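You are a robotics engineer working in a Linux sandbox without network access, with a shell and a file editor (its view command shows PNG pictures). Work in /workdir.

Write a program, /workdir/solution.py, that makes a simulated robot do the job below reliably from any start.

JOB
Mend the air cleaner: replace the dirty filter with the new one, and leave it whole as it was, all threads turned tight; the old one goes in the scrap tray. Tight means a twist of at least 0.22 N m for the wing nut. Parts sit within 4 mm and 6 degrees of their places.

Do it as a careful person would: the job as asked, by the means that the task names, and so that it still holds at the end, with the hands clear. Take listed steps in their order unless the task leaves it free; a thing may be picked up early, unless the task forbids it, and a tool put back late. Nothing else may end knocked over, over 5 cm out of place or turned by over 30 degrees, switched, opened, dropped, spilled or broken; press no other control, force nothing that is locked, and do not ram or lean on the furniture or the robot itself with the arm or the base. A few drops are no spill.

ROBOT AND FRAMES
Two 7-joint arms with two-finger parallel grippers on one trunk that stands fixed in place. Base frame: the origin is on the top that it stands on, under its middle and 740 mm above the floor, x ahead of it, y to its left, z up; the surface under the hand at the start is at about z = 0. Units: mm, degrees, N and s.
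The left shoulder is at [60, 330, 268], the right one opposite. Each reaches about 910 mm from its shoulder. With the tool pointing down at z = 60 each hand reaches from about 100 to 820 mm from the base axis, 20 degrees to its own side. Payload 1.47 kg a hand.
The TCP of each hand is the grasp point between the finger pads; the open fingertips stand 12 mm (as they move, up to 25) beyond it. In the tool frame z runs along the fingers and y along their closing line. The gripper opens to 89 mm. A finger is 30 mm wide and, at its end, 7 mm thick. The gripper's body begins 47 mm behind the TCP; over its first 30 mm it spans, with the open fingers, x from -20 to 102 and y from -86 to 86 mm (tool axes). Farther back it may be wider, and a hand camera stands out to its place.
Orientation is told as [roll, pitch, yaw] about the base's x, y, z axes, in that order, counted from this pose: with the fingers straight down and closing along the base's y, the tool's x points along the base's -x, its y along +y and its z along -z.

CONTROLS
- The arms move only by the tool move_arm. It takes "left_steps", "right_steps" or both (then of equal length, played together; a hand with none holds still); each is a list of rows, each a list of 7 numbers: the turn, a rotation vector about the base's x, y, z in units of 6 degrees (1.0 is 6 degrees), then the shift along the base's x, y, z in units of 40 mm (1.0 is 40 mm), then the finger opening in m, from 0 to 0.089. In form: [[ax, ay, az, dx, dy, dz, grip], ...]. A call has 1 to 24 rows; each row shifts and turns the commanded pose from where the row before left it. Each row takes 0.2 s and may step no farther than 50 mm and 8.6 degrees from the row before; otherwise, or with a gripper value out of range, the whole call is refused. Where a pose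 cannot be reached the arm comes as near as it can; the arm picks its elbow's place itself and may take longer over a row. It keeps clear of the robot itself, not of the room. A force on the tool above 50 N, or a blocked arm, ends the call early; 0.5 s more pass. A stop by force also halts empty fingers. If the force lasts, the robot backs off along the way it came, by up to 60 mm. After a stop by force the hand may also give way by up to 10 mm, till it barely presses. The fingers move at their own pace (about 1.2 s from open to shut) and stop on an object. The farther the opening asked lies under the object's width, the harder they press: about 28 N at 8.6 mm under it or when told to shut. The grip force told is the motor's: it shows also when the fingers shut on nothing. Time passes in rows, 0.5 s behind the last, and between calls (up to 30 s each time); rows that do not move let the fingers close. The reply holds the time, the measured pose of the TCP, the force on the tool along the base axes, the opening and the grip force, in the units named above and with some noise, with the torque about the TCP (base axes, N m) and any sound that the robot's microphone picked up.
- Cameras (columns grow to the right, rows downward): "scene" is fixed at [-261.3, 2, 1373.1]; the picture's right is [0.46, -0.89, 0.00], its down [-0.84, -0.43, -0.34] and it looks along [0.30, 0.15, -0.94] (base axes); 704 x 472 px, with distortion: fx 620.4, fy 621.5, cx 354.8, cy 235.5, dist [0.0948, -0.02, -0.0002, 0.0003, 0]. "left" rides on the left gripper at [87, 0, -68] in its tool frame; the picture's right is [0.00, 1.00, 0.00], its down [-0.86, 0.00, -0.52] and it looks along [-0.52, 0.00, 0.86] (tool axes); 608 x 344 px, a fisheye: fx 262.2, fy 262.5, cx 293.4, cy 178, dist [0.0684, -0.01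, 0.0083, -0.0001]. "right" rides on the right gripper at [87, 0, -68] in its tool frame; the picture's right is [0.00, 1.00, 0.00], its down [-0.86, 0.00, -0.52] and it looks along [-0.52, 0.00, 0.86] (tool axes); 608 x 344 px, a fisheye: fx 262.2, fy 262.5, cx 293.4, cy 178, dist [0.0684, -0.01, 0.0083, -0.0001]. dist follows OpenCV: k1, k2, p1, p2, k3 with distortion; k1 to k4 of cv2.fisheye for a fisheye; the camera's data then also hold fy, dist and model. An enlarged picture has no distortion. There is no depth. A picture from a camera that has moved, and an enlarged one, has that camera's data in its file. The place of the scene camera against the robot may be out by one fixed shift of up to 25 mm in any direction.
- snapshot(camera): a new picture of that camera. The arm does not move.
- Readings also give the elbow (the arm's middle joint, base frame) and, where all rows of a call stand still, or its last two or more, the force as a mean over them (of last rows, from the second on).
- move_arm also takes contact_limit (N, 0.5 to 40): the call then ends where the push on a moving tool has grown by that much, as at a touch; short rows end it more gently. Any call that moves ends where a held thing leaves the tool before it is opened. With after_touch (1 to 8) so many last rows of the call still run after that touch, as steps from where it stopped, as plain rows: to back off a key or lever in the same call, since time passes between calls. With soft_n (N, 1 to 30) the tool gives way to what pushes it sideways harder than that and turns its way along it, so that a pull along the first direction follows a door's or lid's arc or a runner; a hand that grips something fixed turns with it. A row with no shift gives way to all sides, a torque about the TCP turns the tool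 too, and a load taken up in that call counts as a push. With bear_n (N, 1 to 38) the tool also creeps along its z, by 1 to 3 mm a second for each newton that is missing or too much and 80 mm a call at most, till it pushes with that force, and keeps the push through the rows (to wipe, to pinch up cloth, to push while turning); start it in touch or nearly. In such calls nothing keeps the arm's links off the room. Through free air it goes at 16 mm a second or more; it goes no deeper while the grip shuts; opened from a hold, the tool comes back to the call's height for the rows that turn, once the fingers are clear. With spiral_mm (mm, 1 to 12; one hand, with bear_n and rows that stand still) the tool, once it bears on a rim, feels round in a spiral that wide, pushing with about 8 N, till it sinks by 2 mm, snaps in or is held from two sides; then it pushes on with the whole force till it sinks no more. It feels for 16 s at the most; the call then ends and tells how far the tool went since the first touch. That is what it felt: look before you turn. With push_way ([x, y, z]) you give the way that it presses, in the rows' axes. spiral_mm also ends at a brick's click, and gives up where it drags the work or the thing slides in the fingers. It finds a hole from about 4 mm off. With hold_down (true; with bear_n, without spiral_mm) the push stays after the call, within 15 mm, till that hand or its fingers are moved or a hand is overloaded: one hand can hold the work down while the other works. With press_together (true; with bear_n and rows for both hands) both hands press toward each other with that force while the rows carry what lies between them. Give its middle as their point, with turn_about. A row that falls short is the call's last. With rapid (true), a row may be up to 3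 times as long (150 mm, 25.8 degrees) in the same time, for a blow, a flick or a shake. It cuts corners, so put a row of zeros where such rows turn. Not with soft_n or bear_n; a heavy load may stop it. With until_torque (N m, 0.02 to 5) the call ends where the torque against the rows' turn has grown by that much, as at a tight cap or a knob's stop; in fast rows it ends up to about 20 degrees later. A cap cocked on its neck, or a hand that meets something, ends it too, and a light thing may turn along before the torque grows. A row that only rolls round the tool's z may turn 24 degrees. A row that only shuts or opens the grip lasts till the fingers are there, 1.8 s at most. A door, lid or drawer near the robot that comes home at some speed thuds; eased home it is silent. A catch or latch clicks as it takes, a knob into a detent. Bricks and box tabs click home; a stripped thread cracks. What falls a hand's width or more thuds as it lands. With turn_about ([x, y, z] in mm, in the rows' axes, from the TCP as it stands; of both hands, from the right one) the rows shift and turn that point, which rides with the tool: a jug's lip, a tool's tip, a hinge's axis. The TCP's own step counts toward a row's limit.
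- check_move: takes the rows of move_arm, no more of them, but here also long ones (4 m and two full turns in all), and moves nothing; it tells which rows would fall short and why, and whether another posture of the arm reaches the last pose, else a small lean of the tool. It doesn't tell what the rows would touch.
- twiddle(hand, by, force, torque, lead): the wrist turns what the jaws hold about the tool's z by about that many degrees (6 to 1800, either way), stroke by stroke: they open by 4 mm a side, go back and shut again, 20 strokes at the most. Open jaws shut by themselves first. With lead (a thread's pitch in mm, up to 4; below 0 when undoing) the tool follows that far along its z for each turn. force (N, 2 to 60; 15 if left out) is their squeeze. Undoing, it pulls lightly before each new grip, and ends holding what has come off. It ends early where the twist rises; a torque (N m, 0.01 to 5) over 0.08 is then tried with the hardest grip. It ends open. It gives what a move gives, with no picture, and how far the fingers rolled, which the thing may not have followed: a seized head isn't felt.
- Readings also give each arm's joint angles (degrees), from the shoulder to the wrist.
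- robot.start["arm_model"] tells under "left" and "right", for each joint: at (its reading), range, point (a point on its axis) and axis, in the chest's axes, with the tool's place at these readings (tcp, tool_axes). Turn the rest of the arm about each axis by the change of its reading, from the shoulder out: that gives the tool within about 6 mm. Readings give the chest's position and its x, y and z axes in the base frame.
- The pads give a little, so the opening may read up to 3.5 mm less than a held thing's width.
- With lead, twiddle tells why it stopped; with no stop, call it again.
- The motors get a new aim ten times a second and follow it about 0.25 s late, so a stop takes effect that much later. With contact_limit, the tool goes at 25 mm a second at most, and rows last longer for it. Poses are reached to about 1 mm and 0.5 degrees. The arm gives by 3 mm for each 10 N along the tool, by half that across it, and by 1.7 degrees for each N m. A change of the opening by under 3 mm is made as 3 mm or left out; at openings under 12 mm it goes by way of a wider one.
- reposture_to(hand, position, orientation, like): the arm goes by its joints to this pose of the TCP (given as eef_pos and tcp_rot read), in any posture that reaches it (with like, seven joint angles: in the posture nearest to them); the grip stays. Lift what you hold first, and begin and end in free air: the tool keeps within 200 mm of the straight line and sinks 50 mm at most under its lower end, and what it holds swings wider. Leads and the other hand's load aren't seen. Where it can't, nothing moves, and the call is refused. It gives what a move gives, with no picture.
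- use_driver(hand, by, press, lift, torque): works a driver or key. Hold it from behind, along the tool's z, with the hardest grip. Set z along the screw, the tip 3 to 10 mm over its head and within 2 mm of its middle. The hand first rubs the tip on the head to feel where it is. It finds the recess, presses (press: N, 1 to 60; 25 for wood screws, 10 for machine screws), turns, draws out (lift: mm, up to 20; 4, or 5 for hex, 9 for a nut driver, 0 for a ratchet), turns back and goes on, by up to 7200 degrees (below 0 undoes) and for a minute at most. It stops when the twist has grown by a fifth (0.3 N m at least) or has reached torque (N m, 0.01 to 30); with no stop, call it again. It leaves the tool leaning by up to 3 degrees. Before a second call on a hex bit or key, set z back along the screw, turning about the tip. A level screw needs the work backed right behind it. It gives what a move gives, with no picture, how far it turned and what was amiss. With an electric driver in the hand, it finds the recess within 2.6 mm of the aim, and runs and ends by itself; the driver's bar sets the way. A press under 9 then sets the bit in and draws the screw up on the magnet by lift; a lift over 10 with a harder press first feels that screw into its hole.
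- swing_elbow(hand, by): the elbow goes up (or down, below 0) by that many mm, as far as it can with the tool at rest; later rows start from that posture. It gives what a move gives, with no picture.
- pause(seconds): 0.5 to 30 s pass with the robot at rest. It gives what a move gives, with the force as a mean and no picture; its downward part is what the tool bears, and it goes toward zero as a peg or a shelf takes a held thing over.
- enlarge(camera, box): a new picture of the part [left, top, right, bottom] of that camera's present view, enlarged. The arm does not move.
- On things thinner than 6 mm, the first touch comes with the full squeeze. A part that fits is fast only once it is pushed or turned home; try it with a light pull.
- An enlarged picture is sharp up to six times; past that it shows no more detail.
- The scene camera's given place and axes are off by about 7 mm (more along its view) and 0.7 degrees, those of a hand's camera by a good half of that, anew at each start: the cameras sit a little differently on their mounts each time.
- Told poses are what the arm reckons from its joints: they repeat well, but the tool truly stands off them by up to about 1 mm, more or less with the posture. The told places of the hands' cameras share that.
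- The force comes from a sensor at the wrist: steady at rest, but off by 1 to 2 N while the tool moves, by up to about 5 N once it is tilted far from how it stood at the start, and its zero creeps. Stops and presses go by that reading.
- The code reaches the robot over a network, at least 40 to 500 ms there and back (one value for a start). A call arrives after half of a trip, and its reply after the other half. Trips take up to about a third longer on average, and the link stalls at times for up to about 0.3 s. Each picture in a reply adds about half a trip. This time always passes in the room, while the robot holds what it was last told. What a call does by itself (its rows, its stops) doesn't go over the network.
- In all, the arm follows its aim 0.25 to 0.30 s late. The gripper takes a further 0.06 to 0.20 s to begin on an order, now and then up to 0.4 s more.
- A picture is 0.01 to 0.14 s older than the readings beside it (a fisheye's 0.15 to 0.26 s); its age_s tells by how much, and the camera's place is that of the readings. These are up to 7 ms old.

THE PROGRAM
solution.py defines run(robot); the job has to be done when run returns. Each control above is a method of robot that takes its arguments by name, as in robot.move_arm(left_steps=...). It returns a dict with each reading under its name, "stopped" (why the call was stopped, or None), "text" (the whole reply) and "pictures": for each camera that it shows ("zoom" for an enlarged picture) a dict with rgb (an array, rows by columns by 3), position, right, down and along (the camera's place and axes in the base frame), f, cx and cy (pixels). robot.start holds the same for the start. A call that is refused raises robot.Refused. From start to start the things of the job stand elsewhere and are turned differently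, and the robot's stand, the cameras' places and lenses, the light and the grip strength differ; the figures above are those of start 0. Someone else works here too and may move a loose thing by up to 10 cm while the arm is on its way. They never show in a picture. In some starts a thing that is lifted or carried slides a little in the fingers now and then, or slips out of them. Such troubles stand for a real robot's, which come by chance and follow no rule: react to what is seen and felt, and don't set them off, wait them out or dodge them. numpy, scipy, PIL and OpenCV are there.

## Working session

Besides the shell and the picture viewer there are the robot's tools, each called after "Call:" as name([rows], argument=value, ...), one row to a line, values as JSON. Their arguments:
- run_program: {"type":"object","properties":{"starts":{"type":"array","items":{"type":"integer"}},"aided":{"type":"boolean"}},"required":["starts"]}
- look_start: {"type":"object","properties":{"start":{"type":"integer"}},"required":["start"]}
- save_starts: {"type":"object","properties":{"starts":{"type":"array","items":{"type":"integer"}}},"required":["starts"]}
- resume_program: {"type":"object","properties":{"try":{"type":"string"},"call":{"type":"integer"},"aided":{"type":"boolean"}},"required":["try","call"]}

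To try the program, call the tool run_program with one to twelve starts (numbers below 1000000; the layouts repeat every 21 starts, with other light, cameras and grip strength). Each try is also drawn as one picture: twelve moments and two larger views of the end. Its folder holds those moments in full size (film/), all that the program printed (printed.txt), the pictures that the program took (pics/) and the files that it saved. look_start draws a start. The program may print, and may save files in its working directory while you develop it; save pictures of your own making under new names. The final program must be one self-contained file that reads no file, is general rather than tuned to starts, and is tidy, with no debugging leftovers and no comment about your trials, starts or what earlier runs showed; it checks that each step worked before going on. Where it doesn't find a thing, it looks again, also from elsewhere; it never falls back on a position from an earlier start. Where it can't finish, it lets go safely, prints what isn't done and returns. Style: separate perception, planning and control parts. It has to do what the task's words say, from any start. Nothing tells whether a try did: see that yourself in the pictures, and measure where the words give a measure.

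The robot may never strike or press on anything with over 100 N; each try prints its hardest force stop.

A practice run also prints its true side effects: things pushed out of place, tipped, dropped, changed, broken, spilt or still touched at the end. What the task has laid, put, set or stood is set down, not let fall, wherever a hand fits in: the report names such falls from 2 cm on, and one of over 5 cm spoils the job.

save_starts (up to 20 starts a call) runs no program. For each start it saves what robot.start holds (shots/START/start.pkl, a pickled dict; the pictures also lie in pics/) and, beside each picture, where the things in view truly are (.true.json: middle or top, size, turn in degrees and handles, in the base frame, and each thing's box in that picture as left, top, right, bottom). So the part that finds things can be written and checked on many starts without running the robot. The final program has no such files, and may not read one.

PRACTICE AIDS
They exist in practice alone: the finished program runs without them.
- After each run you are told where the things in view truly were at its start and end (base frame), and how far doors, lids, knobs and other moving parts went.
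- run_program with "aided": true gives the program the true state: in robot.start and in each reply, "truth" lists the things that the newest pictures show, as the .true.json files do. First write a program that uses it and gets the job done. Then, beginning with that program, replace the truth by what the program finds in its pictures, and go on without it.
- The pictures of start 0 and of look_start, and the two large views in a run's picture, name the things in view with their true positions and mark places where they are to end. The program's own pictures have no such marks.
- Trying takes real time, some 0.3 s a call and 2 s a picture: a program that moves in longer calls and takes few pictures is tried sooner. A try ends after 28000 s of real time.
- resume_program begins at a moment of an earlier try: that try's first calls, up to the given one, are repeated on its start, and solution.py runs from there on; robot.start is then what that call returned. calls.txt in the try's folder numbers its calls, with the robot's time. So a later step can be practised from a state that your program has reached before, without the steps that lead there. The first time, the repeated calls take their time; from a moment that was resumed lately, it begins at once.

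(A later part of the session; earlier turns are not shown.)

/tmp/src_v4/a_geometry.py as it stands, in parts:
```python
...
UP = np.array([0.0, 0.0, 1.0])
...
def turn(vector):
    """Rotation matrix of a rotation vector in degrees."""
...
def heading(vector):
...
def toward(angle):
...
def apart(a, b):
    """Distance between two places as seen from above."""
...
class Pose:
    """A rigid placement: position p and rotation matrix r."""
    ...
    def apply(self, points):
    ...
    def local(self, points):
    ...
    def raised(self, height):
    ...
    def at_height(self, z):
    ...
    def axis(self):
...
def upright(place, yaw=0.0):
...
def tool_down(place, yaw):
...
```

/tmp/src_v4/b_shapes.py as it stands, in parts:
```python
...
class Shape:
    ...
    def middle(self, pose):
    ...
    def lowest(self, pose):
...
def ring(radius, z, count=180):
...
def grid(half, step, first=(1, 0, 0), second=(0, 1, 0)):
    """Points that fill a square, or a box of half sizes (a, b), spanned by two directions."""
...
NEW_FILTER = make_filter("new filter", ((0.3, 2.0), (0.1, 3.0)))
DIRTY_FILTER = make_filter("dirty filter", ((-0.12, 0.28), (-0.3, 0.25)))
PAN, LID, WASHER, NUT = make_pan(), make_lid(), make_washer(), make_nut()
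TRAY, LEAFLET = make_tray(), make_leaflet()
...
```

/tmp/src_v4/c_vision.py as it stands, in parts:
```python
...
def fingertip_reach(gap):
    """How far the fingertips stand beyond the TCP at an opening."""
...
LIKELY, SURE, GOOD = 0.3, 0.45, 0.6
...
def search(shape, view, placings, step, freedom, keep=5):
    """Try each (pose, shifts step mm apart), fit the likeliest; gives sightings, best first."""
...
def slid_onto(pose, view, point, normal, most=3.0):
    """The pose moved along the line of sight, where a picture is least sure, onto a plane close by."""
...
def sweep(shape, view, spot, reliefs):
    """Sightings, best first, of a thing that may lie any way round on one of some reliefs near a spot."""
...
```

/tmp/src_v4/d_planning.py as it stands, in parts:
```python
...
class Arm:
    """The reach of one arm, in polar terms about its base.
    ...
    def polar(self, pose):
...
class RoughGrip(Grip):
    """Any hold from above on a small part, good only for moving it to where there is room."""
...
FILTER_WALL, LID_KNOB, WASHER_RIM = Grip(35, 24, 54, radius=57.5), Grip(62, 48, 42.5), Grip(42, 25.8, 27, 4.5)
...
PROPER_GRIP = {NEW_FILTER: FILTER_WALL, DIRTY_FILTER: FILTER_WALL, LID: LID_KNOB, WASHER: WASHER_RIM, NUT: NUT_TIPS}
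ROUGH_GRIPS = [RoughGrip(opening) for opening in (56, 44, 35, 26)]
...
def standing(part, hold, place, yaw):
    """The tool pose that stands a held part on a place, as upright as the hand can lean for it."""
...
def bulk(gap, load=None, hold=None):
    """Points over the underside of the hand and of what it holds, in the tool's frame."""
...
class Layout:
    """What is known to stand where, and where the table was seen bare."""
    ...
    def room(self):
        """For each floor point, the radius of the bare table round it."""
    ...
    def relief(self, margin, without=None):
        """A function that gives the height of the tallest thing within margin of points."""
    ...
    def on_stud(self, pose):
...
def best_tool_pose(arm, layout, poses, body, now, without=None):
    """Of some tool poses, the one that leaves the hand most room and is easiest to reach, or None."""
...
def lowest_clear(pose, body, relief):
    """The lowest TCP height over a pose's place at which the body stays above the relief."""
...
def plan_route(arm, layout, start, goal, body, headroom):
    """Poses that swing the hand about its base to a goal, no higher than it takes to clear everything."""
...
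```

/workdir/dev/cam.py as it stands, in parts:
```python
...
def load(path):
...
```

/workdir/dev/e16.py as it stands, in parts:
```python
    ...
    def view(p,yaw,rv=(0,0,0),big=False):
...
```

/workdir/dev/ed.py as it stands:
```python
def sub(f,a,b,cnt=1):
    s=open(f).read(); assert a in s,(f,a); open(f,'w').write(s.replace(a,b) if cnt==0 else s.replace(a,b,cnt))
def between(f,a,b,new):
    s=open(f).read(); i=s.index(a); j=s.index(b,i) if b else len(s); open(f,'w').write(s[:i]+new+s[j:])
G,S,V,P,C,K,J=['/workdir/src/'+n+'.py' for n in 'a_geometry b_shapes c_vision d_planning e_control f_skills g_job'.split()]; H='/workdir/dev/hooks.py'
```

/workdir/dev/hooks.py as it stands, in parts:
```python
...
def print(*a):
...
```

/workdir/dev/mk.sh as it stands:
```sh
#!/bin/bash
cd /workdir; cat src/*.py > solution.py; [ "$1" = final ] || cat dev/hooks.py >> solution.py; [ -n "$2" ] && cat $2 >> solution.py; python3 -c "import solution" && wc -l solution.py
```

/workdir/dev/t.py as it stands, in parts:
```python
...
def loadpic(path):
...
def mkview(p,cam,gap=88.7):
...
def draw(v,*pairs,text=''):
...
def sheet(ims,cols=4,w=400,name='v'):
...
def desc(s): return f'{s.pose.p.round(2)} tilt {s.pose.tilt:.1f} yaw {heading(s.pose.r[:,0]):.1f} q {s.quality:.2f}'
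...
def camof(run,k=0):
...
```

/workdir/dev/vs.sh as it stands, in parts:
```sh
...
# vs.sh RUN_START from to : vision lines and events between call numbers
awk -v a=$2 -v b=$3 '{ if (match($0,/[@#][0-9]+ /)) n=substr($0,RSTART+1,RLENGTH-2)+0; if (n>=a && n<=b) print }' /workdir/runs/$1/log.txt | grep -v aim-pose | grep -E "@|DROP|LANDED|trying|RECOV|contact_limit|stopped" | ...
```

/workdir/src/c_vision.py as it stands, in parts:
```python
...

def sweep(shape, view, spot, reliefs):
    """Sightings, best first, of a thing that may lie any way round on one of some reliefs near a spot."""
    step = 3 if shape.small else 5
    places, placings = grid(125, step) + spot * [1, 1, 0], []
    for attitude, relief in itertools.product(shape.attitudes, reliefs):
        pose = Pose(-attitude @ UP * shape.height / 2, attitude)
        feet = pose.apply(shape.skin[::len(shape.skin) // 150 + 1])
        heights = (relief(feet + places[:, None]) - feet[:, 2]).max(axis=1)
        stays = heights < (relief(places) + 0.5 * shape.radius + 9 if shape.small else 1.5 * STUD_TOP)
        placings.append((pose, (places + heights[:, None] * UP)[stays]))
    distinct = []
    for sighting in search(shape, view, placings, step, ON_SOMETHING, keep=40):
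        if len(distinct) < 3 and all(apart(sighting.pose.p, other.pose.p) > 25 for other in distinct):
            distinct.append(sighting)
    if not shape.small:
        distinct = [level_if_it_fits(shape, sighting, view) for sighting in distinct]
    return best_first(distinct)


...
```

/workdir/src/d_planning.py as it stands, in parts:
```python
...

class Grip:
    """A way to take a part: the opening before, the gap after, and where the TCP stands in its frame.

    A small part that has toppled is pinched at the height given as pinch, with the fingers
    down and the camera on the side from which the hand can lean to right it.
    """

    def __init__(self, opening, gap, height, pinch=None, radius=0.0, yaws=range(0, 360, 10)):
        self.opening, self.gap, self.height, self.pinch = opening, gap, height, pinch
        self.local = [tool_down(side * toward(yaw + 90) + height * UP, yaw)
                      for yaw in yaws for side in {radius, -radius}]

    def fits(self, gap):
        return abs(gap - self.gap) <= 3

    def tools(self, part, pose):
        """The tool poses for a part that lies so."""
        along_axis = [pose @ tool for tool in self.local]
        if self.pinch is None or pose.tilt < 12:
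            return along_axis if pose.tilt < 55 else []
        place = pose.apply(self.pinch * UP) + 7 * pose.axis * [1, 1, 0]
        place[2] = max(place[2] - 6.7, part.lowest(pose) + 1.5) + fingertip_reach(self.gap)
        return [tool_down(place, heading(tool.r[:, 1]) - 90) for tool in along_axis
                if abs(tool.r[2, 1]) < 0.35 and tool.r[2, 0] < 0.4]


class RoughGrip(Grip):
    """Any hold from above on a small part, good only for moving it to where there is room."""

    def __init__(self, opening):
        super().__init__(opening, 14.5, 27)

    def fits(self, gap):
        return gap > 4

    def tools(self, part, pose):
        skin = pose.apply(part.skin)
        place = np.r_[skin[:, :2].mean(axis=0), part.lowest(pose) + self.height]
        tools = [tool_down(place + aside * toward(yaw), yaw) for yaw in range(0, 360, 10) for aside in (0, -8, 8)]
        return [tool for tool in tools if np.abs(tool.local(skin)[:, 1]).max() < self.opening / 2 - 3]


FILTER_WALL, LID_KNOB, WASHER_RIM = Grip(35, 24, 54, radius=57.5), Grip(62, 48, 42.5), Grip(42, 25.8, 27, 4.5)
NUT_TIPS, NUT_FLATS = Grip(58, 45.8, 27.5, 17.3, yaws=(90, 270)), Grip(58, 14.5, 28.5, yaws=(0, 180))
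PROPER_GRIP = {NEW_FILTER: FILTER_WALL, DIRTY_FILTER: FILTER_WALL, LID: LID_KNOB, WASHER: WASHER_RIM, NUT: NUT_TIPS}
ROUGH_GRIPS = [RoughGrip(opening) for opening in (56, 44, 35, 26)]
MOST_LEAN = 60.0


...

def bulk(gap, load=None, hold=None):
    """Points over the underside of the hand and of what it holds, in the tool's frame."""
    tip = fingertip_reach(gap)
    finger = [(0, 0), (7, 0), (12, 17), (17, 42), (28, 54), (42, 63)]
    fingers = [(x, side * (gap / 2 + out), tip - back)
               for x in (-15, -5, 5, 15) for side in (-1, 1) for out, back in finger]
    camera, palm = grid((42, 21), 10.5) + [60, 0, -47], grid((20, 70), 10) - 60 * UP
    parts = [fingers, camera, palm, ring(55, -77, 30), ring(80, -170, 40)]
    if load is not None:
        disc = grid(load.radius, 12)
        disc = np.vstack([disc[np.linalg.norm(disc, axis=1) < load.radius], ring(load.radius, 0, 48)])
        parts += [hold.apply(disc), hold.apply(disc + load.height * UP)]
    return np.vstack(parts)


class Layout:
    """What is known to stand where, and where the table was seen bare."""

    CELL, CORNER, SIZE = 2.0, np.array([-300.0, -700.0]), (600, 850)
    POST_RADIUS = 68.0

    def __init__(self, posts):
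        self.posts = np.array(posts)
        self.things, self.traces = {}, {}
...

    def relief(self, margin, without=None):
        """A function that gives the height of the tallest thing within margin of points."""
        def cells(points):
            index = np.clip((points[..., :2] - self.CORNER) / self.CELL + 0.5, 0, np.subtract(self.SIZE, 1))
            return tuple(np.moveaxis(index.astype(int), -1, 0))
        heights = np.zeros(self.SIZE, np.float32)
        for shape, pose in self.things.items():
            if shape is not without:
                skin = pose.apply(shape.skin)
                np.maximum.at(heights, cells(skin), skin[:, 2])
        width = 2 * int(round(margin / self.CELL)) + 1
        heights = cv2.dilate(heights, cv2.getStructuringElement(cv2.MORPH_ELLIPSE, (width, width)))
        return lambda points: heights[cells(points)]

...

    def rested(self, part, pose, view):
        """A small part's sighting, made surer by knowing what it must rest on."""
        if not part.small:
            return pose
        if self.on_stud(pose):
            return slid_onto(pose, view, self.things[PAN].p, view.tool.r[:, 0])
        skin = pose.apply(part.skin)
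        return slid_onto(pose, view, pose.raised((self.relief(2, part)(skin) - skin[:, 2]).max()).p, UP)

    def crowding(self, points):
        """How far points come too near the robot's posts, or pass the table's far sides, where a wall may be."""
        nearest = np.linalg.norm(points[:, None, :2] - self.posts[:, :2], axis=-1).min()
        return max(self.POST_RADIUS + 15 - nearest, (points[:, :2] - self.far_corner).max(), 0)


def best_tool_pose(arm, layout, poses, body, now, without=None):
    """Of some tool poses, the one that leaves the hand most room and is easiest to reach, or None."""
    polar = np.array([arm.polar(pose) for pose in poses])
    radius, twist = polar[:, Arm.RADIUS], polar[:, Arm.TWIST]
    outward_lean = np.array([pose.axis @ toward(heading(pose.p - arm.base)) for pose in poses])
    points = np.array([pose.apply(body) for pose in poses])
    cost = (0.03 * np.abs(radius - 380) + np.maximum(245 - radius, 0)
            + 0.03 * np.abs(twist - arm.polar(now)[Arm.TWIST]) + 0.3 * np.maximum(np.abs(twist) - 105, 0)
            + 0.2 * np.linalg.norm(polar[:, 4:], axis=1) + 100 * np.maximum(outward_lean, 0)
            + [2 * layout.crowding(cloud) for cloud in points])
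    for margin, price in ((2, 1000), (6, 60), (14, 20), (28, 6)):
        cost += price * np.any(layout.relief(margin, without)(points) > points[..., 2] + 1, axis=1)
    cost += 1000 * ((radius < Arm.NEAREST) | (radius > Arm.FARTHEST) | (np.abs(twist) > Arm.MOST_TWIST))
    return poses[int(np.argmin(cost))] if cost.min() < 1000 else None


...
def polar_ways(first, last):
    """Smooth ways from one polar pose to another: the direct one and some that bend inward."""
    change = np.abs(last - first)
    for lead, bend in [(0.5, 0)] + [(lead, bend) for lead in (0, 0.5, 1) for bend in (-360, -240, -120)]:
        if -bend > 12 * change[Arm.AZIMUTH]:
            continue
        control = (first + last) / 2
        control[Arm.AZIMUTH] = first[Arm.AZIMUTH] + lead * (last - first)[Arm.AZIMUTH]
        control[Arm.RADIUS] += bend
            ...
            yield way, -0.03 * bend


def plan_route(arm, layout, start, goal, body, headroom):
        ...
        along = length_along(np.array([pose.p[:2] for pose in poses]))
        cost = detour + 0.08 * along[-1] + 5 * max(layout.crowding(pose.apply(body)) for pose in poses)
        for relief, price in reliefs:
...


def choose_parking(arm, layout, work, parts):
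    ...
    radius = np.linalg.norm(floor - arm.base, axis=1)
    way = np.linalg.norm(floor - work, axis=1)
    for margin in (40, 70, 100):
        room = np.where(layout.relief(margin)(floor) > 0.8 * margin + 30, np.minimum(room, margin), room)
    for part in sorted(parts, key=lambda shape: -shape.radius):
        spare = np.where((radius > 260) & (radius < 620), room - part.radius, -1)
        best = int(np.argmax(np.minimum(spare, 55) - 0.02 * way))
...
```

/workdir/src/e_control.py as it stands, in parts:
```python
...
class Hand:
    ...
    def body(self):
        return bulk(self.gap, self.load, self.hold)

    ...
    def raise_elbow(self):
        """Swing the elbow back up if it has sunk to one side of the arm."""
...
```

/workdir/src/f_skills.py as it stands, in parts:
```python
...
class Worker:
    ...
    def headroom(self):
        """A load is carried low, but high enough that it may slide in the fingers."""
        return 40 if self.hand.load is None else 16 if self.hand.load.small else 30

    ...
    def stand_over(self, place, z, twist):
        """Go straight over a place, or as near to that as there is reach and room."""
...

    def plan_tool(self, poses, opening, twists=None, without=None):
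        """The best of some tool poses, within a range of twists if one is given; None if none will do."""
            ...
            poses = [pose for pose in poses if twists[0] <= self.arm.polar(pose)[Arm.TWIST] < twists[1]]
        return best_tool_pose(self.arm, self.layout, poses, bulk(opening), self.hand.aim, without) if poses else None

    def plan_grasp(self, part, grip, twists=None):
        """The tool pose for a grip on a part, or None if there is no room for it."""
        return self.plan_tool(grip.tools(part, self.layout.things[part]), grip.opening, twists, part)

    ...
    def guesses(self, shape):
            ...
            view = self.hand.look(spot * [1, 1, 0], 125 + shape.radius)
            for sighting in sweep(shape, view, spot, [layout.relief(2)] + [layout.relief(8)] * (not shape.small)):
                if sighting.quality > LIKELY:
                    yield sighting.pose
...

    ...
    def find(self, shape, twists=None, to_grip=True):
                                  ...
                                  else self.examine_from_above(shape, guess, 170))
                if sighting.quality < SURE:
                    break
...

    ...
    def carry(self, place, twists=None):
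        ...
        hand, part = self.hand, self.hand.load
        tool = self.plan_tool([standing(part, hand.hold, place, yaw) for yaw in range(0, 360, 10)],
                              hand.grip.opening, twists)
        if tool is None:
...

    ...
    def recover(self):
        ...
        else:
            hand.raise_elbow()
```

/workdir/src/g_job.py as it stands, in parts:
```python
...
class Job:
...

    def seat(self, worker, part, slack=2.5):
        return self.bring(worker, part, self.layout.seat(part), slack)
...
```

```bash
cd /workdir && grep -v aim-pose runs/039_start10/log.txt | grep -B14 -A14 -m1 "did not get where" | sed -E 's/ T[-0-9.]+//; s/\([0-9.]+s\)//; s/  +/ /g; s/contact_limit/cl/; s/examine/ex/; s/wing nut/nut/; s/\.[0-9]\b//g' | cut -c1-250
```

```text
 #346 r 3 p[247, 231, 119] r[-0, 0, -83] F[-0, -0, 0] g57 q[77, 30, -6, 95, 4, 56, -28] E[109, -145, 496] 
 @348 ex nut: [241 235 5] tilt 26 yaw 76 q 0.25 TRUE [258, 179, 12] z[0, 24] tilt 0 yaw 110
 #349 r 7 p[364, 174, 119] r[-0, 0, -63] F[-0, -0, -0] g57 q[64, 29, -7, 96, 4, 56, -61] E[148, -162, 498] 
 #350 r 4 p[420, 135, 157] r[0, 0, -53] F[-0, -0, -0] g57 q[57, 26, -6, 94, 3, 60, -77] E[160, -184, 507] 
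 @352 ex nut: [452 99 -66] tilt 17 yaw -70 q 0.35 TRUE [258, 179, 12] z[0, 24] tilt 0 yaw 110
 #353 r 7 p[245, 181, 157] r[0, -0, -34] F[-0, -0, 0] g57 q[67, 18, 4, 106, -2, 56, -74] E[112, -199, 530] 
 #354 r 4 p[131, 180, 230] r[0, -0, -22] F[-0, -0, 0] g57 q[75, 9, 7, 106, -2, 65, -74] E[78, -236, 550] 
 @356 sweep nut: [132 188 96] tilt 92 yaw 46 q 0.41 / [120 338 3] tilt 30 yaw 61 q 0.39 TRUE [258, 179, 12] z[0, 24] tilt 0 yaw 110
 #357 r 6 p[133, 179, 227] r[0, -0, -46] F[-0, 0, 0] g57 q[76, 9, 6, 106, -1, 65, -50] E[78, -235, 550] right hand out of reach, approached as far as the arm can: row 5 (row 5: the arm would meet the other arm; short by 1 mm and 6 degrees) 
 #358 r 9 p[133, 179, 227] r[0, -0, -46] F[-0, 0, 0] g57 q[76, 9, 6, 106, -1, 65, -50] E[78, -235, 550] right hand out of reach, approached as far as the arm can: row 1 (row 1: the arm would meet the other arm; short by 1 mm and 6 degrees) 
 #359 r 14 p[133, 179, 227] r[0, -0, -46] F[-0, 0, 0] g57 q[76, 9, 6, 106, -1, 65, -50] E[78, -235, 550] right hand out of reach, approached as far as the arm can: row 1 (row 1: the arm would meet the other arm; short by 1 mm and 7 degrees) 
 #360 r 19 p[133, 179, 227] r[0, -0, -46] F[-0, 0, 0] g57 q[76, 9, 6, 106, -1, 65, -50] E[78, -235, 550] right hand out of reach, approached as far as the arm can: row 1 (row 1: the arm would meet the other arm; short by 1 mm and 8 degrees) 
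 #361 r 24 p[133, 179, 227] r[0, -0, -46] F[-0, 0, 0] g57 q[76, 9, 6, 106, -1, 65, -50] E[78, -235, 550] right hand out of reach, approached as far as the arm can: row 1 (row 1: the arm would meet the other arm; short by 1 mm and 8 degrees) 
 #362 r 23 p[133, 179, 227] r[0, -0, -46] F[-0, 0, 0] g57 q[76, 9, 6, 106, -1, 65, -50] E[78, -235, 550] right hand out of reach, approached as far as the arm can: row 1 (row 1: the arm would meet the other arm; short by 3 mm and 8 degrees) 
 the right hand did not get where it was sent; trying again
 #363 r 3 p[133, 179, 227] r[0, -0, -46] F[-0, 0, 0] g57 q[76, 9, 6, 106, -1, 65, -50] E[78, -235, 550] 
 #364 r 2 p[133, 179, 239] r[0, -0, -46] F[-0, -0, -0] g57 q[76, 8, 7, 105, -1, 67, -50] E[77, -238, 550] right hand out of reach, approached as far as the arm can: row 2 (row 2: the arm would meet the other arm; short by 7 mm and 0 degrees) 
 #365 r 6 p[133, 179, 239] r[0, -0, -46] F[-0, -0, -0] g57 q[76, 8, 7, 105, -1, 67, -50] E[77, -237, 550] right hand out of reach, approached as far as the arm can: row 1 (row 1: the arm would meet the other arm; short by 1 mm and 6 degrees) 
 #366 r 12 p[133, 179, 239] r[0, -0, -46] F[-0, -0, -0] g57 q[76, 8, 7, 105, -1, 67, -50] E[77, -237, 550] right hand out of reach, approached as far as the arm can: row 1 (row 1: the arm would meet the other arm; short by 1 mm and 7 degrees) 
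 #367 r 17 p[133, 179, 239] r[0, -0, -46] F[-0, -0, -0] g57 q[76, 8, 7, 105, -1, 67, -50] E[77, -237, 550] right hand out of reach, approached as far as the arm can: row 1 (row 1: the arm would meet the other arm; short by 1 mm and 8 degrees) 
 #368 r 22 p[133, 179, 239] r[0, -0, -46] F[-0, -0, -0] g57 q[76, 8, 7, 105, -1, 67, -50] E[77, -237, 550] right hand out of reach, approached as far as the arm can: row 1 (row 1: the arm would meet the other arm; short by 1 mm and 8 degrees) 
 #369 r 24 p[133, 179, 239] r[0, -0, -46] F[-0, -0, -0] g57 q[76, 8, 7, 105, -1, 67, -50] E[77, -237, 550] right hand out of reach, approached as far as the arm can: row 1 (row 1: the arm would meet the other arm; short by 1 mm and 8 degrees) 
 #370 r 1 p[133, 180, 227] r[0, -0, -46] F[-0, -0, -0] g57 q[76, 9, 7, 106, -1, 65, -50] E[78, -235, 549] right hand out of reach, approached as far as the arm can: row 1 (row 1: the arm would meet the other arm; short by 21 mm and 0 degrees) 
 the right hand did not get where it was sent; trying again
 #371 r 3 p[133, 180, 227] r[0, -0, -46] F[-0, -0, -0] g57 q[76, 9, 7, 106, -1, 65, -50] E[78, -235, 549] 
 #372 r 2 p[134, 179, 240] r[0, -0, -46] F[-0, -0, -0] g57 q[75, 8, 7, 105, -1, 67, -50] E[78, -238, 551] right hand out of reach, approached as far as the arm can: row 2 (row 2: the arm would meet the other arm; short by 7 mm and 0 degrees) 
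 #373 r 6 p[134, 179, 239] r[0, -0, -46] F[-0, -0, -0] g57 q[75, 8, 7, 105, -1, 67, -50] E[78, -238, 550] right hand out of reach, approached as far as the arm can: row 1 (row 1: the arm would meet the other arm; short by 1 mm and 6 degrees) 
 #374 r 12 p[134, 179, 239] r[0, -0, -46] F[-0, -0, -0] g57 q[75, 8, 7, 105, -1, 67, -50] E[78, -238, 550] right hand out of reach, approached as far as the arm can: row 1 (row 1: the arm would meet the other arm; short by 1 mm and 7 degrees) 
 #375 r 17 p[134, 179, 239] r[0, -0, -46] F[-0, -0, -0] g57 q[75, 8, 7, 105, -1, 67, -50] E[78, -238, 550] right hand out of reach, approached as far as the arm can: row 1 (row 1: the arm would meet the other arm; short by 1 mm and 8 degrees) 
```

```bash
cd /workdir && rm -rf /tmp/src_v5 && cp -r src /tmp/src_v5 && cat > /tmp/e.py <<'E'
exec(open('/workdir/dev/ed.py').read())
# --- planning
between(P,'class RoughGrip','FILTER_WALL, LID_KNOB','''class RoughGrip(Grip):
    """Any hold from above on a small part, good only for moving it to where there is room.

    Close to something tall, the fingers may stand aside of the part's middle and the hand may lean away.
    """

    def __init__(self, opening, aside, lean):
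        super().__init__(opening, 14.5, 27)
        self.body = bulk(opening, shut_to=0)
        leaning = Pose([aside, 0, -0.26 * lean], turn([0, -lean, 0])) @ Pose(-self.height * UP)
        self.local = [tool_down(np.zeros(3), yaw) @ leaning for yaw in range(0, 360, 10)]

    def fits(self, gap):
        return gap > 4

    def tools(self, part, pose):
        skin = pose.apply(part.skin)
        tools = [Pose([*skin[:, :2].mean(axis=0), part.lowest(pose)]) @ tool for tool in self.local]
        return [tool for tool in tools if np.abs(tool.local(skin)[:, 1]).max() < self.opening / 2 - 3]


''')
sub(P,"ROUGH_GRIPS = [RoughGrip(opening) for opening in (56, 44, 35, 26)]",
"""ROUGH_GRIPS = [RoughGrip(opening, aside, lean) for aside, lean in ((0, 0), (8, 0), (0, 20), (13, 0), (16, 0))
               for opening in (56, 44, 35, 26)]""")
sub(P,"""        self.opening, self.gap, self.height, self.pinch = opening, gap, height, pinch
""","""        self.opening, self.gap, self.height, self.pinch = opening, gap, height, pinch
        self.body = bulk(opening, shut_to=gap + 4)
""")
s=open(P).read(); i=s.index('def bulk('); j=s.index('class Layout'); s=s[:i]+s[j:]
s=s.replace('class Grip:','''def bulk(gap, shut_to=None, load=None, hold=None):
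    """Points over the underside of the hand, its fingers' way as they shut and its load, in the tool's frame."""
    finger = [(0, 0), (7, 0), (12, 17), (17, 42), (28, 54), (42, 63)]
    pads = [(-out, 0) for out in np.arange(0, (gap - (gap if shut_to is None else shut_to)) / 2, 3)]
    fingers = [(x, side * (gap / 2 + out), fingertip_reach(gap) - back)
               for x in (-15, -5, 5, 15) for side in (-1, 1) for out, back in finger + pads]
    camera, palm = grid((42, 21), 10.5) + [60, 0, -47], grid((20, 70), 10) - 60 * UP
    parts = [fingers, camera, palm, ring(55, -77, 30), ring(80, -170, 40)]
    if load is not None:
        disc = grid(load.radius, 12)
        disc = np.vstack([disc[np.linalg.norm(disc, axis=1) < load.radius], ring(load.radius, 0, 48)])
        parts += [hold.apply(disc), hold.apply(disc + load.height * UP)]
    return np.vstack(parts)


class Grip:''',1); open(P,'w').write(s)
between(P,'    def relief(self','    def seat(self','''    def relief(self, margin, *without):
        """A function that gives the height of the tallest thing within margin of points.

        A margin below 0 pares the things down instead, which bares the table under overhangs.
        """
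        def cells(points):
            index = np.clip((points[..., :2] - self.CORNER) / self.CELL + 0.5, 0, np.subtract(self.SIZE, 1))
            return tuple(np.moveaxis(index.astype(int), -1, 0))

        def disc(radius):
            return cv2.getStructuringElement(cv2.MORPH_ELLIPSE, (2 * int(round(radius / self.CELL)) + 1,) * 2)
        heights = np.zeros(self.SIZE, np.float32)
        for shape, pose in self.things.items():
            if shape not in without:
                skin = pose.apply(shape.skin)
                np.maximum.at(heights, cells(skin), skin[:, 2])
        heights = cv2.dilate(heights, disc(abs(margin)))
        if margin < 0:
            heights = cv2.erode(heights, disc(-2 * margin))
        return lambda points: heights[cells(points)]

''')
between(P,'    def rested(self','    def crowding','''    def sunk(self, part, pose, margin, *without):
        """How far a part reaches into what is under it; below 0 it floats."""
        skin = pose.apply(part.skin)
        return (self.relief(margin, part, *without)(skin) - skin[:, 2]).max()

    def may_lie(self, part, pose):
        """Whether a small part could stay in a pose; the leaflet's drawings of the parts could not."""
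        return not part.small or self.on_stud(pose) or (
            np.all(pose.p[:2] < self.far_corner + 20)
            and self.sunk(part, pose, -8) < 8 and self.sunk(part, pose, 8, LEAFLET) > -8)

    def rested(self, part, pose, view):
        """A small part's sighting, made surer by knowing what it must rest on."""
        if not part.small:
            return pose
        if self.on_stud(pose):
            return slid_onto(pose, view, self.things[PAN].p, view.tool.r[:, 0])
        return slid_onto(pose, view, pose.raised(self.sunk(part, pose, 2)).p, UP)

''')
sub(P,"""    points = np.array([pose.apply(body) for pose in poses])
""","""    points = np.array([pose.apply(body) for pose in poses])
    crowding = np.array([layout.crowding(cloud) for cloud in points])
""")
sub(P,"""            + 0.2 * np.linalg.norm(polar[:, 4:], axis=1) + 100 * np.maximum(outward_lean, 0)
            + [2 * layout.crowding(cloud) for cloud in points])""","""            + 0.2 * np.linalg.norm(polar[:, 4:], axis=1) + 100 * np.maximum(outward_lean, 0)
            + 2 * crowding + 1000 * (crowding > 14))""")
sub(P,"if -bend > 12 * change[Arm.AZIMUTH]:","if -bend > 12 * change[Arm.AZIMUTH] + 4 * change[Arm.TWIST]:")
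sub(P,"5 * max(layout.crowding(pose.apply(body)) for pose in poses)","3 * sum(layout.crowding(pose.apply(body)) for pose in poses)")
sub(P,"""    way = np.linalg.norm(floor - work, axis=1)
""","""    way, from_walls = np.linalg.norm(floor - work, axis=1), (layout.far_corner - floor[:, :2]).min(axis=1)
""")
sub(P,"room - part.radius, -1)","np.minimum(room - part.radius, from_walls - 80), -1)")
# --- control
sub(C,"bulk(self.gap, self.load, self.hold)","bulk(self.gap, load=self.load, hold=self.hold)")
sub(K,'''        """A load is carried low, but high enough that it may slide in the fingers."""
        return 40 if self.hand.load is None else 16 if self.hand.load.small else 30''','''        """A load is carried low, but high enough that it may slide or swing in the fingers."""
        hand = self.hand
        return 40 if hand.load is None else 16 if hand.load.small and hand.holds_squarely else 30''')
sub(K,"def plan_tool(self, poses, opening, twists=None, without=None):","def plan_tool(self, poses, grip, twists=None, without=None):")
sub(K,"poses, bulk(opening), self.hand.aim","poses, grip.body, self.hand.aim")
sub(K,"self.layout.things[part]), grip.opening, twists, part)","self.layout.things[part]), grip, twists, part)")
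sub(K,"""        tool = self.plan_tool([standing(part, hand.hold, place, yaw) for yaw in range(0, 360, 10)],
                              hand.grip.opening, twists)""","""        tool = self.plan_tool([standing(part, hand.hold, place, yaw) for yaw in range(0, 360, 10)], hand.grip, twists)""")
sub(K,"""            for sighting in sweep(shape, view, spot, [layout.relief(2)] + [layout.relief(8)] * (not shape.small)):
                if sighting.quality > LIKELY:""","""            reliefs = [layout.relief(-8, LEAFLET)] if shape.small else [layout.relief(2), layout.relief(8)]
            for sighting in sweep(shape, view, spot, reliefs):
                if sighting.quality > LIKELY and layout.may_lie(shape, sighting.pose):""")
sub(K,"if sighting.quality < SURE:","if sighting.quality < SURE or not self.layout.may_lie(shape, sighting.pose):")
sub(K,'''            hand.raise_elbow()
''','''            hand.raise_elbow()
        if self.layout.crowding(hand.aim.apply(hand.body)) > 5:
            azimuth, radius, z, twist = self.arm.polar(hand.aim)[:4]
            self.stand_over(self.arm.base + (radius - 60) * toward(azimuth), z, twist)
''')
E
python3 /tmp/e.py && dev/mk.sh dev && cat > /tmp/s6.py <<'E'
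exec(open('/workdir/dev/t.py').read())
for g in ROUGH_GRIPS[::4]:
    t=g.local[0]; tip=t.apply([[x,0,fingertip_reach(14.5)] for x in(-15,0,15)]); print(t.p,t.axis,tip.round(1).tolist(),t.apply([87,0,-68]),t.apply([0,0,-170]),len(g.body))
E
python3 /tmp/s6.py
```

```text
1708 solution.py
[ 0.  0. 27.] [ 0.  0. -1.] [[15.0, 0.0, 2.0], [0.0, 0.0, 2.0], [-15.0, 0.0, 2.0]] [-87.   0.  95.] [  0.   0. 197.] 320
[-8.  0. 27.] [ 0.  0. -1.] [[7.0, 0.0, 2.0], [-8.0, 0.0, 2.0], [-23.0, 0.0, 2.0]] [-95.   0.  95.] [ -8.   0. 197.] 320
[-9.23  0.   30.57] [ 0.34  0.   -0.94] [[13.4, 0.0, 12.3], [-0.7, 0.0, 7.1], [-14.8, 0.0, 2.0]] [-114.25    0.     64.72] [-67.38   0.   190.32] 320
[-13.   0.  27.] [ 0.  0. -1.] [[2.0, 0.0, 2.0], [-13.0, 0.0, 2.0], [-28.0, 0.0, 2.0]] [-100.    0.   95.] [-13.   0. 197.] 320
[-16.   0.  27.] [ 0.  0. -1.] [[-1.0, 0.0, 2.0], [-16.0, 0.0, 2.0], [-31.0, 0.0, 2.0]] [-103.    0.   95.] [-16.   0. 197.] 320
```

```bash
cd /workdir && cat > /tmp/e.py <<'E'
exec(open('/workdir/dev/ed.py').read())
sub(P,"def bulk(gap, shut_to=None, load=None, hold=None):","def bulk(gap, stroke=0.0, load=None, hold=None):")
sub(P,"its fingers' way as they shut and its load, in the tool's frame.","its fingertips' inward stroke and its load, in the tool's frame.")
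sub(P,"""    finger = [(0, 0), (7, 0), (12, 17), (17, 42), (28, 54), (42, 63)]
    pads = [(-out, 0) for out in np.arange(0, (gap - (gap if shut_to is None else shut_to)) / 2, 3)]
""","""    finger = [(0, 0), (7, 0), (12, 17), (17, 42), (28, 54), (42, 63)] + [(-way, 0) for way in np.arange(3, stroke, 3)]
""")
sub(P,"in finger + pads]","in finger]")
sub(P,"bulk(opening, shut_to=gap + 4)","bulk(opening, (opening - gap) / 2 - 2)")
sub(P,"bulk(opening, shut_to=0)","bulk(opening, opening / 2)")
sub(P,"Pose([aside, 0, -0.26 * lean], turn","Pose([aside, 0, -15 * np.sin(np.radians(lean))], turn")
sub(P,"(0, 20), (13, 0)","(-8, 20), (13, 0)")
sub(V,'''def sweep(shape, view, spot, reliefs):
    """Sightings, best first, of a thing that may lie any way round on one of some reliefs near a spot."""
    step = 3 if shape.small else 5
''','''def sweep(shape, view, spot, layout):
    """Sightings, best first, of a thing that may lie any way round on what stands near a spot."""
    step, margins = (3, [-8]) if shape.small else (5, [2, 8])
''')
sub(V,"itertools.product(shape.attitudes, reliefs)","itertools.product(shape.attitudes, map(layout.relief, margins))")
sub(V,"""        if len(distinct) < 3 and all(apart(sighting.pose.p, other.pose.p) > 25 for other in distinct):
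""","""        if (len(distinct) < 3 and all(apart(sighting.pose.p, other.pose.p) > 25 for other in distinct)
                and layout.may_lie(shape, sighting.pose)):
""")
sub(K,"""            reliefs = [layout.relief(-8, LEAFLET)] if shape.small else [layout.relief(2), layout.relief(8)]
            for sighting in sweep(shape, view, spot, reliefs):
                if sighting.quality > LIKELY and layout.may_lie(shape, sighting.pose):""","""            for sighting in sweep(shape, view, spot, layout):
                if sighting.quality > LIKELY:""")
E
python3 /tmp/e.py && dev/mk.sh dev && awk 'length>120' src/*.py; grep -E "survey_for|calib" runs/039_start6/log.txt | cut -c1-170; grep -E "survey_for|calib" runs/039_start10/log.txt | cut -c1-170; ls runs/039_start10/pics/*.png | sed 's/.*\///' | tail -14| tr '\n' ' '; grep -E "sweep" runs/039_start10/log.txt | cut -c1-170
```

```text
1707 solution.py
   @39 survey_for lid: [150.  169.6  51.7] tilt 0.0 yaw -4 q 0.57 / [183.2 154.1  81.4] tilt 0.0 yaw 5 q 0.37 (2.8s)  TRUE [157.0, 170.0, 71.0] z[55.0, 86.0] tilt 0 yaw -
   calib [156.77, 169.9, 55.2] [ 1.2 -6.5 -6.5] [-0.17, -0.02, -0.03] colour [0.23999999463558197, 0.3700000047683716] [[0.1, -0.0, -0.0], [-0.1, 0.0, -0.2], [0.0, 0.0, 0
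   @58 survey_for new filter: [362.  443.6  -0. ] tilt 0.0 yaw -1 q 0.75 / [335.  441.6   0. ] tilt 0.0 yaw -1 q 0.30 (2.9s)  TRUE [363.0, 445.0, 25.0] z[0.0, 50.0] tilt 
   @58 survey_for scrap tray: [ 220.8 -109.4   -0. ] tilt 0.0 yaw 90 q 0.70 (8.1s)  TRUE [217.0, -110.0, 20.0] z[0.0, 40.0] tilt 0 yaw -90.0
   @58 survey_for leaflet: [521.4  96.1   0. ] tilt 0.0 yaw -1 q 0.62 / [ 163.9 -158.2   -0. ] tilt 0.0 yaw 19 q 0.31 (4.5s)  TRUE [519.0, 96.0, 133.0] z[0.0, 265.0] tilt
   @34 survey_for lid: [160.8 171.7  54.9] tilt 0.0 yaw -1 q 0.54 / [184.6 157.3  70.2] tilt 0.0 yaw -8 q 0.35 (2.8s)  TRUE [157.0, 170.0, 71.0] z[55.0, 86.0] tilt 0 yaw 
   calib [156.63, 169.94, 55.2] [-1.1  0.2 -1.5] [-0.22, 0.24, 0.16] colour [0.20999999344348907, 0.3199999928474426] [[0.0, 0.0, 0.1], [0.0, 0.0, -0.0], [0.0, -0.1, -0.1
   @53 survey_for new filter: [267.7 472.4  -0. ] tilt 0.0 yaw 2 q 0.72 (2.7s)  TRUE [264.0, 474.0, 25.0] z[0.0, 50.0] tilt 0 yaw -156.0
   @53 survey_for scrap tray: [ 217.9 -107.5   -0. ] tilt 0.0 yaw 90 q 0.68 (8.0s)  TRUE [217.0, -110.0, 20.0] z[0.0, 40.0] tilt 0 yaw -90.0
   @53 survey_for leaflet: [507.4 112.5   0. ] tilt 0.0 yaw -3 q 0.60 / [ 135.1 -156.7   -0. ] tilt 0.0 yaw 10 q 0.33 (4.5s)  TRUE [504.0, 115.0, 133.0] z[0.0, 265.0] til
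268_zoom.png 288_zoom.png 299_zoom.png 328_zoom.png 331_zoom.png 367_zoom.png 370_zoom.png 378_zoom.png 382_zoom.png 385_zoom.png 389_zoom.png 392_zoom.png 396_zoom.png 400_zoom.png    @229 sweep wing nut: [213.6 175.4  67.9] tilt 1.9 yaw 21 q 0.67 / [160.6 198.8  97.8] tilt 85.5 yaw -12 q 0.45 (8.3s)  TRUE [215.0, 175.0, 80.0] z[68.0, 92.0] tilt 0 y
   @325 sweep wing nut: [242.8 100.1   3.6] tilt 37.3 yaw 52 q 0.44 / [187.9 175.1  97. ] tilt 92.0 yaw -88 q 0.40 (9.1s)  TRUE [258.0, 179.0, 12.0] z[0.0, 24.0] tilt 0 y
   @342 sweep wing nut: [258.7 187.7  69.7] tilt 33.3 yaw 88 q 0.43 / [247.6 232.1   4. ] tilt 27.6 yaw -43 q 0.41 (8.7s)  TRUE [258.0, 179.0, 12.0] z[0.0, 24.0] tilt 0 y
   @356 sweep wing nut: [132.5 188.9  96.8] tilt 92.2 yaw 46 q 0.41 / [120.7 338.2   3.7] tilt 30.5 yaw 61 q 0.39 (8.7s)  TRUE [258.0, 179.0, 12.0] z[0.0, 24.0] tilt 0 ya
```

```bash
cd /workdir && cat >> dev/t.py <<'E'
def layoutof(run,parts=(DIRTY_FILTER,LID,WASHER)):
    L=Layout([[60,330,0],[60,-330,0],[0,0,268]]); L.far_corner=np.array([620.,720]); L.things[PAN]=upright([156.8,169.9,0])
    for p in parts: L.things[p]=upright(L.seat(p))
    for l in open(f'/workdir/runs/{run}/log.txt'):
        for sh in (NEW_FILTER,TRAY,LEAFLET):
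            m=re.search(r'survey_for '+sh.name+r': \[([^\]]*)\] tilt \S+ yaw (\S+)',l)
            if m and sh not in L.things: L.things[sh]=upright(np.array(m[1].split(),float),float(m[2]))
    return L
E
cat > /tmp/s7.py <<'E'
exec(open('/workdir/dev/t.py').read())
ims=[]
for run,lo,true in (('039_start10',330,[258,179,0]),('039_start6',720,[261,184,0])):
    cam=camof(run); L=layoutof(run); n=0
    for f in sorted(glob.glob(f'/workdir/runs/{run}/pics/*_zoom.json')):
        k=int(os.path.basename(f)[:3]); c=json.load(open(f))
        if k<lo or abs(c['position'][2]-298)>6: continue
        v=mkview(loadpic(f[:-5]),cam,58); spot=v.pose.p+v.pose.axis*(-v.pose.p[2]/v.pose.axis[2])
        if apart(spot,true)>130: continue
        t0=time.time(); ss=sweep(NUT,v,spot,L); print(run,k,spot.round(),round(time.time()-t0,1)); [print('    ',desc(s)) for s in ss]
        ims.append(draw(v,*[(NUT,s.pose) for s in ss[:1]],text=f'{run[4:]} {k}'))
sheet(ims,3,520)
E
python3 /tmp/s7.py
```

```text
039_start10 367 [224.  86.   0.] 8.7
     [256.88 179.18  -0.7 ] tilt 2.6 yaw 108.4 q 0.66
     [239.35  93.09  -0.26] tilt 9.4 yaw 75.5 q 0.48
     [330.97 -34.56  14.92] tilt 111.0 yaw -113.9 q 0.38
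039_start10 385 [338.  89.   0.] 7.4
     [257.24 178.5   -0.65] tilt 2.7 yaw 108.6 q 0.65
     [280.84 -32.84  15.63] tilt 109.8 yaw 125.7 q 0.46
     [281.39  -3.99  11.35] tilt 90.4 yaw 52.5 q 0.42
039_start10 400 [220. 143.   0.] 7.7
     [136.18 189.08  93.33] tilt 84.6 yaw 43.6 q 0.39
     [149.82 150.73  97.53] tilt 111.6 yaw 175.1 q 0.38
     [231.43  31.45  -0.38] tilt 5.5 yaw 144.3 q 0.37
039_start6 729 [187.  88.   0.] 7.6
     [148.09 150.64  97.49] tilt 111.4 yaw 168.3 q 0.44
     [137.93 190.37  91.41] tilt 91.5 yaw 38.5 q 0.44
     [166.46 183.26 104.28] tilt 112.1 yaw -64.5 q 0.38
```

View /workdir/dev/v.png

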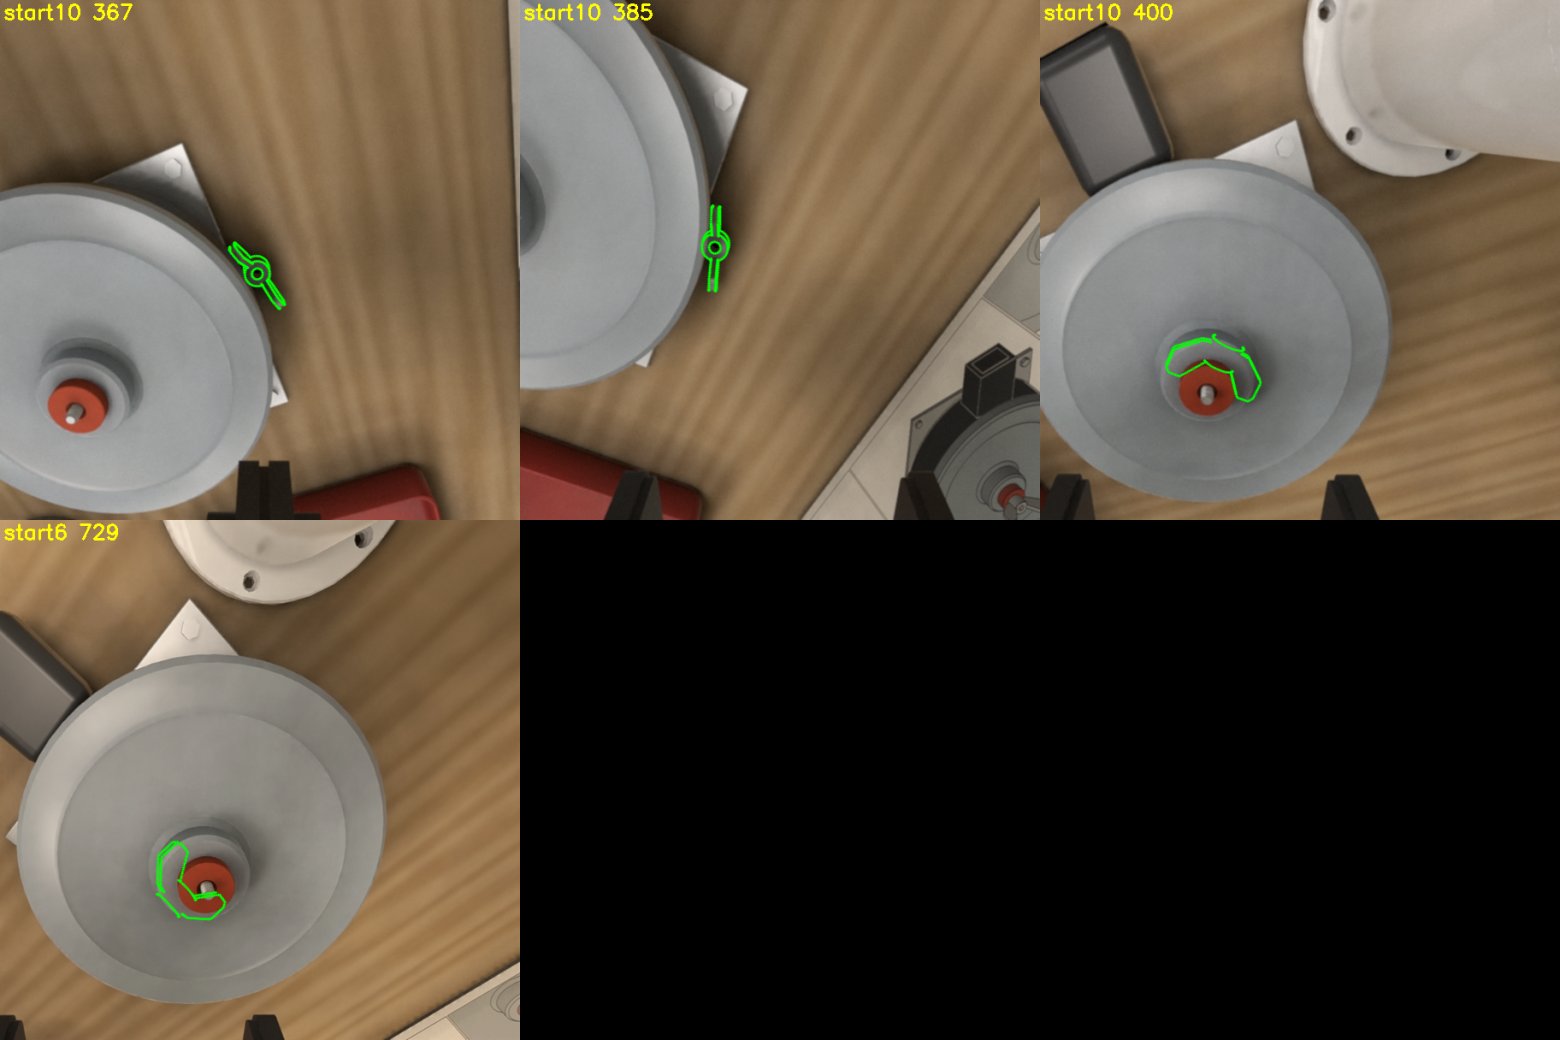

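```bash
cd /workdir && cat > /tmp/e.py <<'E'
exec(open('/workdir/dev/ed.py').read())
sub(P,"""ROUGH_GRIPS = [RoughGrip(opening, aside, lean) for aside, lean in ((0, 0), (8, 0), (-8, 20), (13, 0), (16, 0))
               for opening in (56, 44, 35, 26)]""","""ROUGH_GRIPS = [RoughGrip(opening, aside, lean) for aside, lean in ((0, 0), (8, 0), (-8, 20), (12, 0), (15, 0), (18, 0))
               for opening in (56, 44, 35, 26)]""")
E
python3 /tmp/e.py; cat > /tmp/s8.py <<'E'
exec(open('/workdir/dev/t.py').read())
st=pickle.load(open('/workdir/shots/10/start.pkl','rb')); arm=Arm(st,'right'); L=layoutof('039_start10')
now=arm.pose(50,450,200,0)
def plan(part,pose):
    L.things[part]=pose; t0=time.time()
    for i,g in enumerate([PROPER_GRIP[part]]+ROUGH_GRIPS):
        ps=g.tools(part,pose); t=best_tool_pose(arm,L,ps,g.body,now,part) if ps else None
        if t is not None: break
    L.things.pop(part)
    print(part.name,pose.p,round(pose.tilt),'->',None if t is None else (i-1,divmod(i-1,4),t.p.round(1),round(arm.polar(t)[3])),round(time.time()-t0,1))
def lying(p,yaw): 
    q=Pose([0,0,0],turn(yaw*UP)@turn([90,0,0])); return Pose(np.array([*p,0.])-NUT.middle(q)*[1,1,0]-NUT.lowest(q)*UP,q.r)
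plan(NUT,upright([257,179,0],108)); plan(NUT,lying([261,184],79))
for x in (580,595,606,620,630): plan(NUT,upright([x,-247,0],5)); plan(WASHER,upright([x,-247,0]))
for d in (8,12,16,25): plan(NUT,upright([323+d,-100,0],90))
for d in (11,14,18,25): plan(WASHER,upright([323+d,-100,0],90))
for d in (106,110,115): plan(WASHER,upright([157+d,170,0],90))
for d in (8,14,25,40): plan(NUT,upright([411-d,100,0],90)); plan(WASHER,upright([411-d-6,100,0],90))
# routes
rng=np.random.default_rng(0); body=bulk(58); worst=[]
def rnd(kind):
    while True:
        p=[[rng.uniform(500,620),rng.uniform(-330,-130)],[rng.uniform(100,220),rng.uniform(130,230)],[rng.uniform(150,600),rng.uniform(-300,300)]][kind]
        q=arm.pose(heading(np.r_[p,0]-arm.base),apart(p,arm.base),230,rng.uniform(-150,150)); q=q.at_height(max(230,lowest_clear(q,body,L.relief(20))+30))
        if L.crowding(q.apply(body))<10 and apart(p,arm.base)>240: return q
t0=time.time()
for ka,kb in ((0,0),(1,1),(2,0),(0,2),(1,2),(2,1)):
    w=[]
    for _ in range(25):
        a,b=rnd(ka),rnd(kb); r=plan_route(arm,L,a,b,body,40); w.append(max(L.crowding(p.apply(body)) for p in r))
    print(ka,kb,np.sort(w)[-6:].round())
print(time.time()-t0)
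E
python3 /tmp/s8.py
```

```text
wing nut [257. 179.   0.] 0 -> (20, (5, 0), array([275. , 179. ,  27.3]), -67) 0.9
wing nut [249.27 186.28   7.8 ] 90 -> (16, (4, 0), array([275.6, 186.6,  27. ]), -57) 0.6
wing nut [ 580. -247.    0.] 0 -> (8, (2, 0), array([ 578.9, -246.4,   30.8]), 141) 0.4
washer [ 580. -247.    0.] 0 -> (8, (2, 0), array([ 579.4, -246.4,   30.5]), 141) 0.3
wing nut [ 595. -247.    0.] 0 -> (8, (2, 0), array([ 593.8, -246.8,   30.8]), 161) 0.4
washer [ 595. -247.    0.] 0 -> (8, (2, 0), array([ 594.3, -246.8,   30.5]), 161) 0.3
wing nut [ 606. -247.    0.] 0 -> (8, (2, 0), array([ 604.8, -246.8,   30.8]), 161) 0.4
washer [ 606. -247.    0.] 0 -> (8, (2, 0), array([ 605.3, -246.8,   30.5]), 161) 0.4
wing nut [ 620. -247.    0.] 0 -> None 1.0
washer [ 620. -247.    0.] 0 -> None 0.9
wing nut [ 630. -247.    0.] 0 -> None 1.1
washer [ 630. -247.    0.] 0 -> None 0.9
wing nut [ 331. -100.    0.] 0 -> (16, (4, 0), array([ 345.8, -102.6,   27.3]), -49) 0.8
wing nut [ 335. -100.    0.] 0 -> (12, (3, 0), array([ 346.8, -102.1,   27.3]), -48) 0.6
wing nut [ 339. -100.    0.] 0 -> (4, (1, 0), array([ 346.9, -101.4,   27.3]), -49) 0.3
wing nut [ 348. -100.    0.] 0 -> (-1, (-1, 3), array([ 348. , -100. ,   27.5]), 141) 0.0
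washer [ 334. -100.    0.] 0 -> (13, (3, 1), array([ 345.8, -101.6,   27. ]), -49) 0.5
washer [ 337. -100.    0.] 0 -> (17, (4, 1), array([ 351.1, -104.7,   27. ]), -58) 0.7
washer [ 341. -100.    0.] 0 -> (-1, (-1, 3), array([ 341., -100.,   27.]), 141) 0.0
washer [ 348. -100.    0.] 0 -> (-1, (-1, 3), array([ 348., -100.,   27.]), 141) 0.0
washer [263. 170.   0.] 0 -> (12, (3, 0), array([275. , 170.5,  27. ]), -67) 0.5
washer [267. 170.   0.] 0 -> (4, (1, 0), array([275. , 170.5,  27. ]), -67) 0.2
washer [272. 170.   0.] 0 -> (4, (1, 0), array([280. , 170.5,  27. ]), -66) 0.2
wing nut [403. 100.   0.] 0 -> (12, (3, 0), array([391.2, 102.1,  27.3]), 117) 0.6
washer [397. 100.   0.] 0 -> (4, (1, 0), array([389. , 100.5,  27. ]), 127) 0.2
wing nut [397. 100.   0.] 0 -> (-1, (-1, 3), array([397. , 100. ,  27.5]), 128) 0.0
washer [391. 100.   0.] 0 -> (-1, (-1, 3), array([391., 100.,  27.]), 128) 0.0
wing nut [386. 100.   0.] 0 -> (-1, (-1, 3), array([386. , 100. ,  27.5]), 127) 0.0
washer [380. 100.   0.] 0 -> (-1, (-1, 3), array([380., 100.,  27.]), 117) 0.0
wing nut [371. 100.   0.] 0 -> (-1, (-1, 3), array([371. , 100. ,  27.5]), 126) 0.0
washer [365. 100.   0.] 0 -> (-1, (-1, 3), array([365., 100.,  27.]), 5) 0.0
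0 0 [ 8.  8.  9. 10. 10. 10.]
1 1 [ 7.  7.  7.  8.  8. 10.]
2 0 [3. 3. 4. 5. 6. 8.]
0 2 [6. 7. 9. 9. 9. 9.]
1 2 [0. 0. 0. 0. 3. 3.]
2 1 [0. 0. 2. 7. 8. 9.]
13.375975608825684
```

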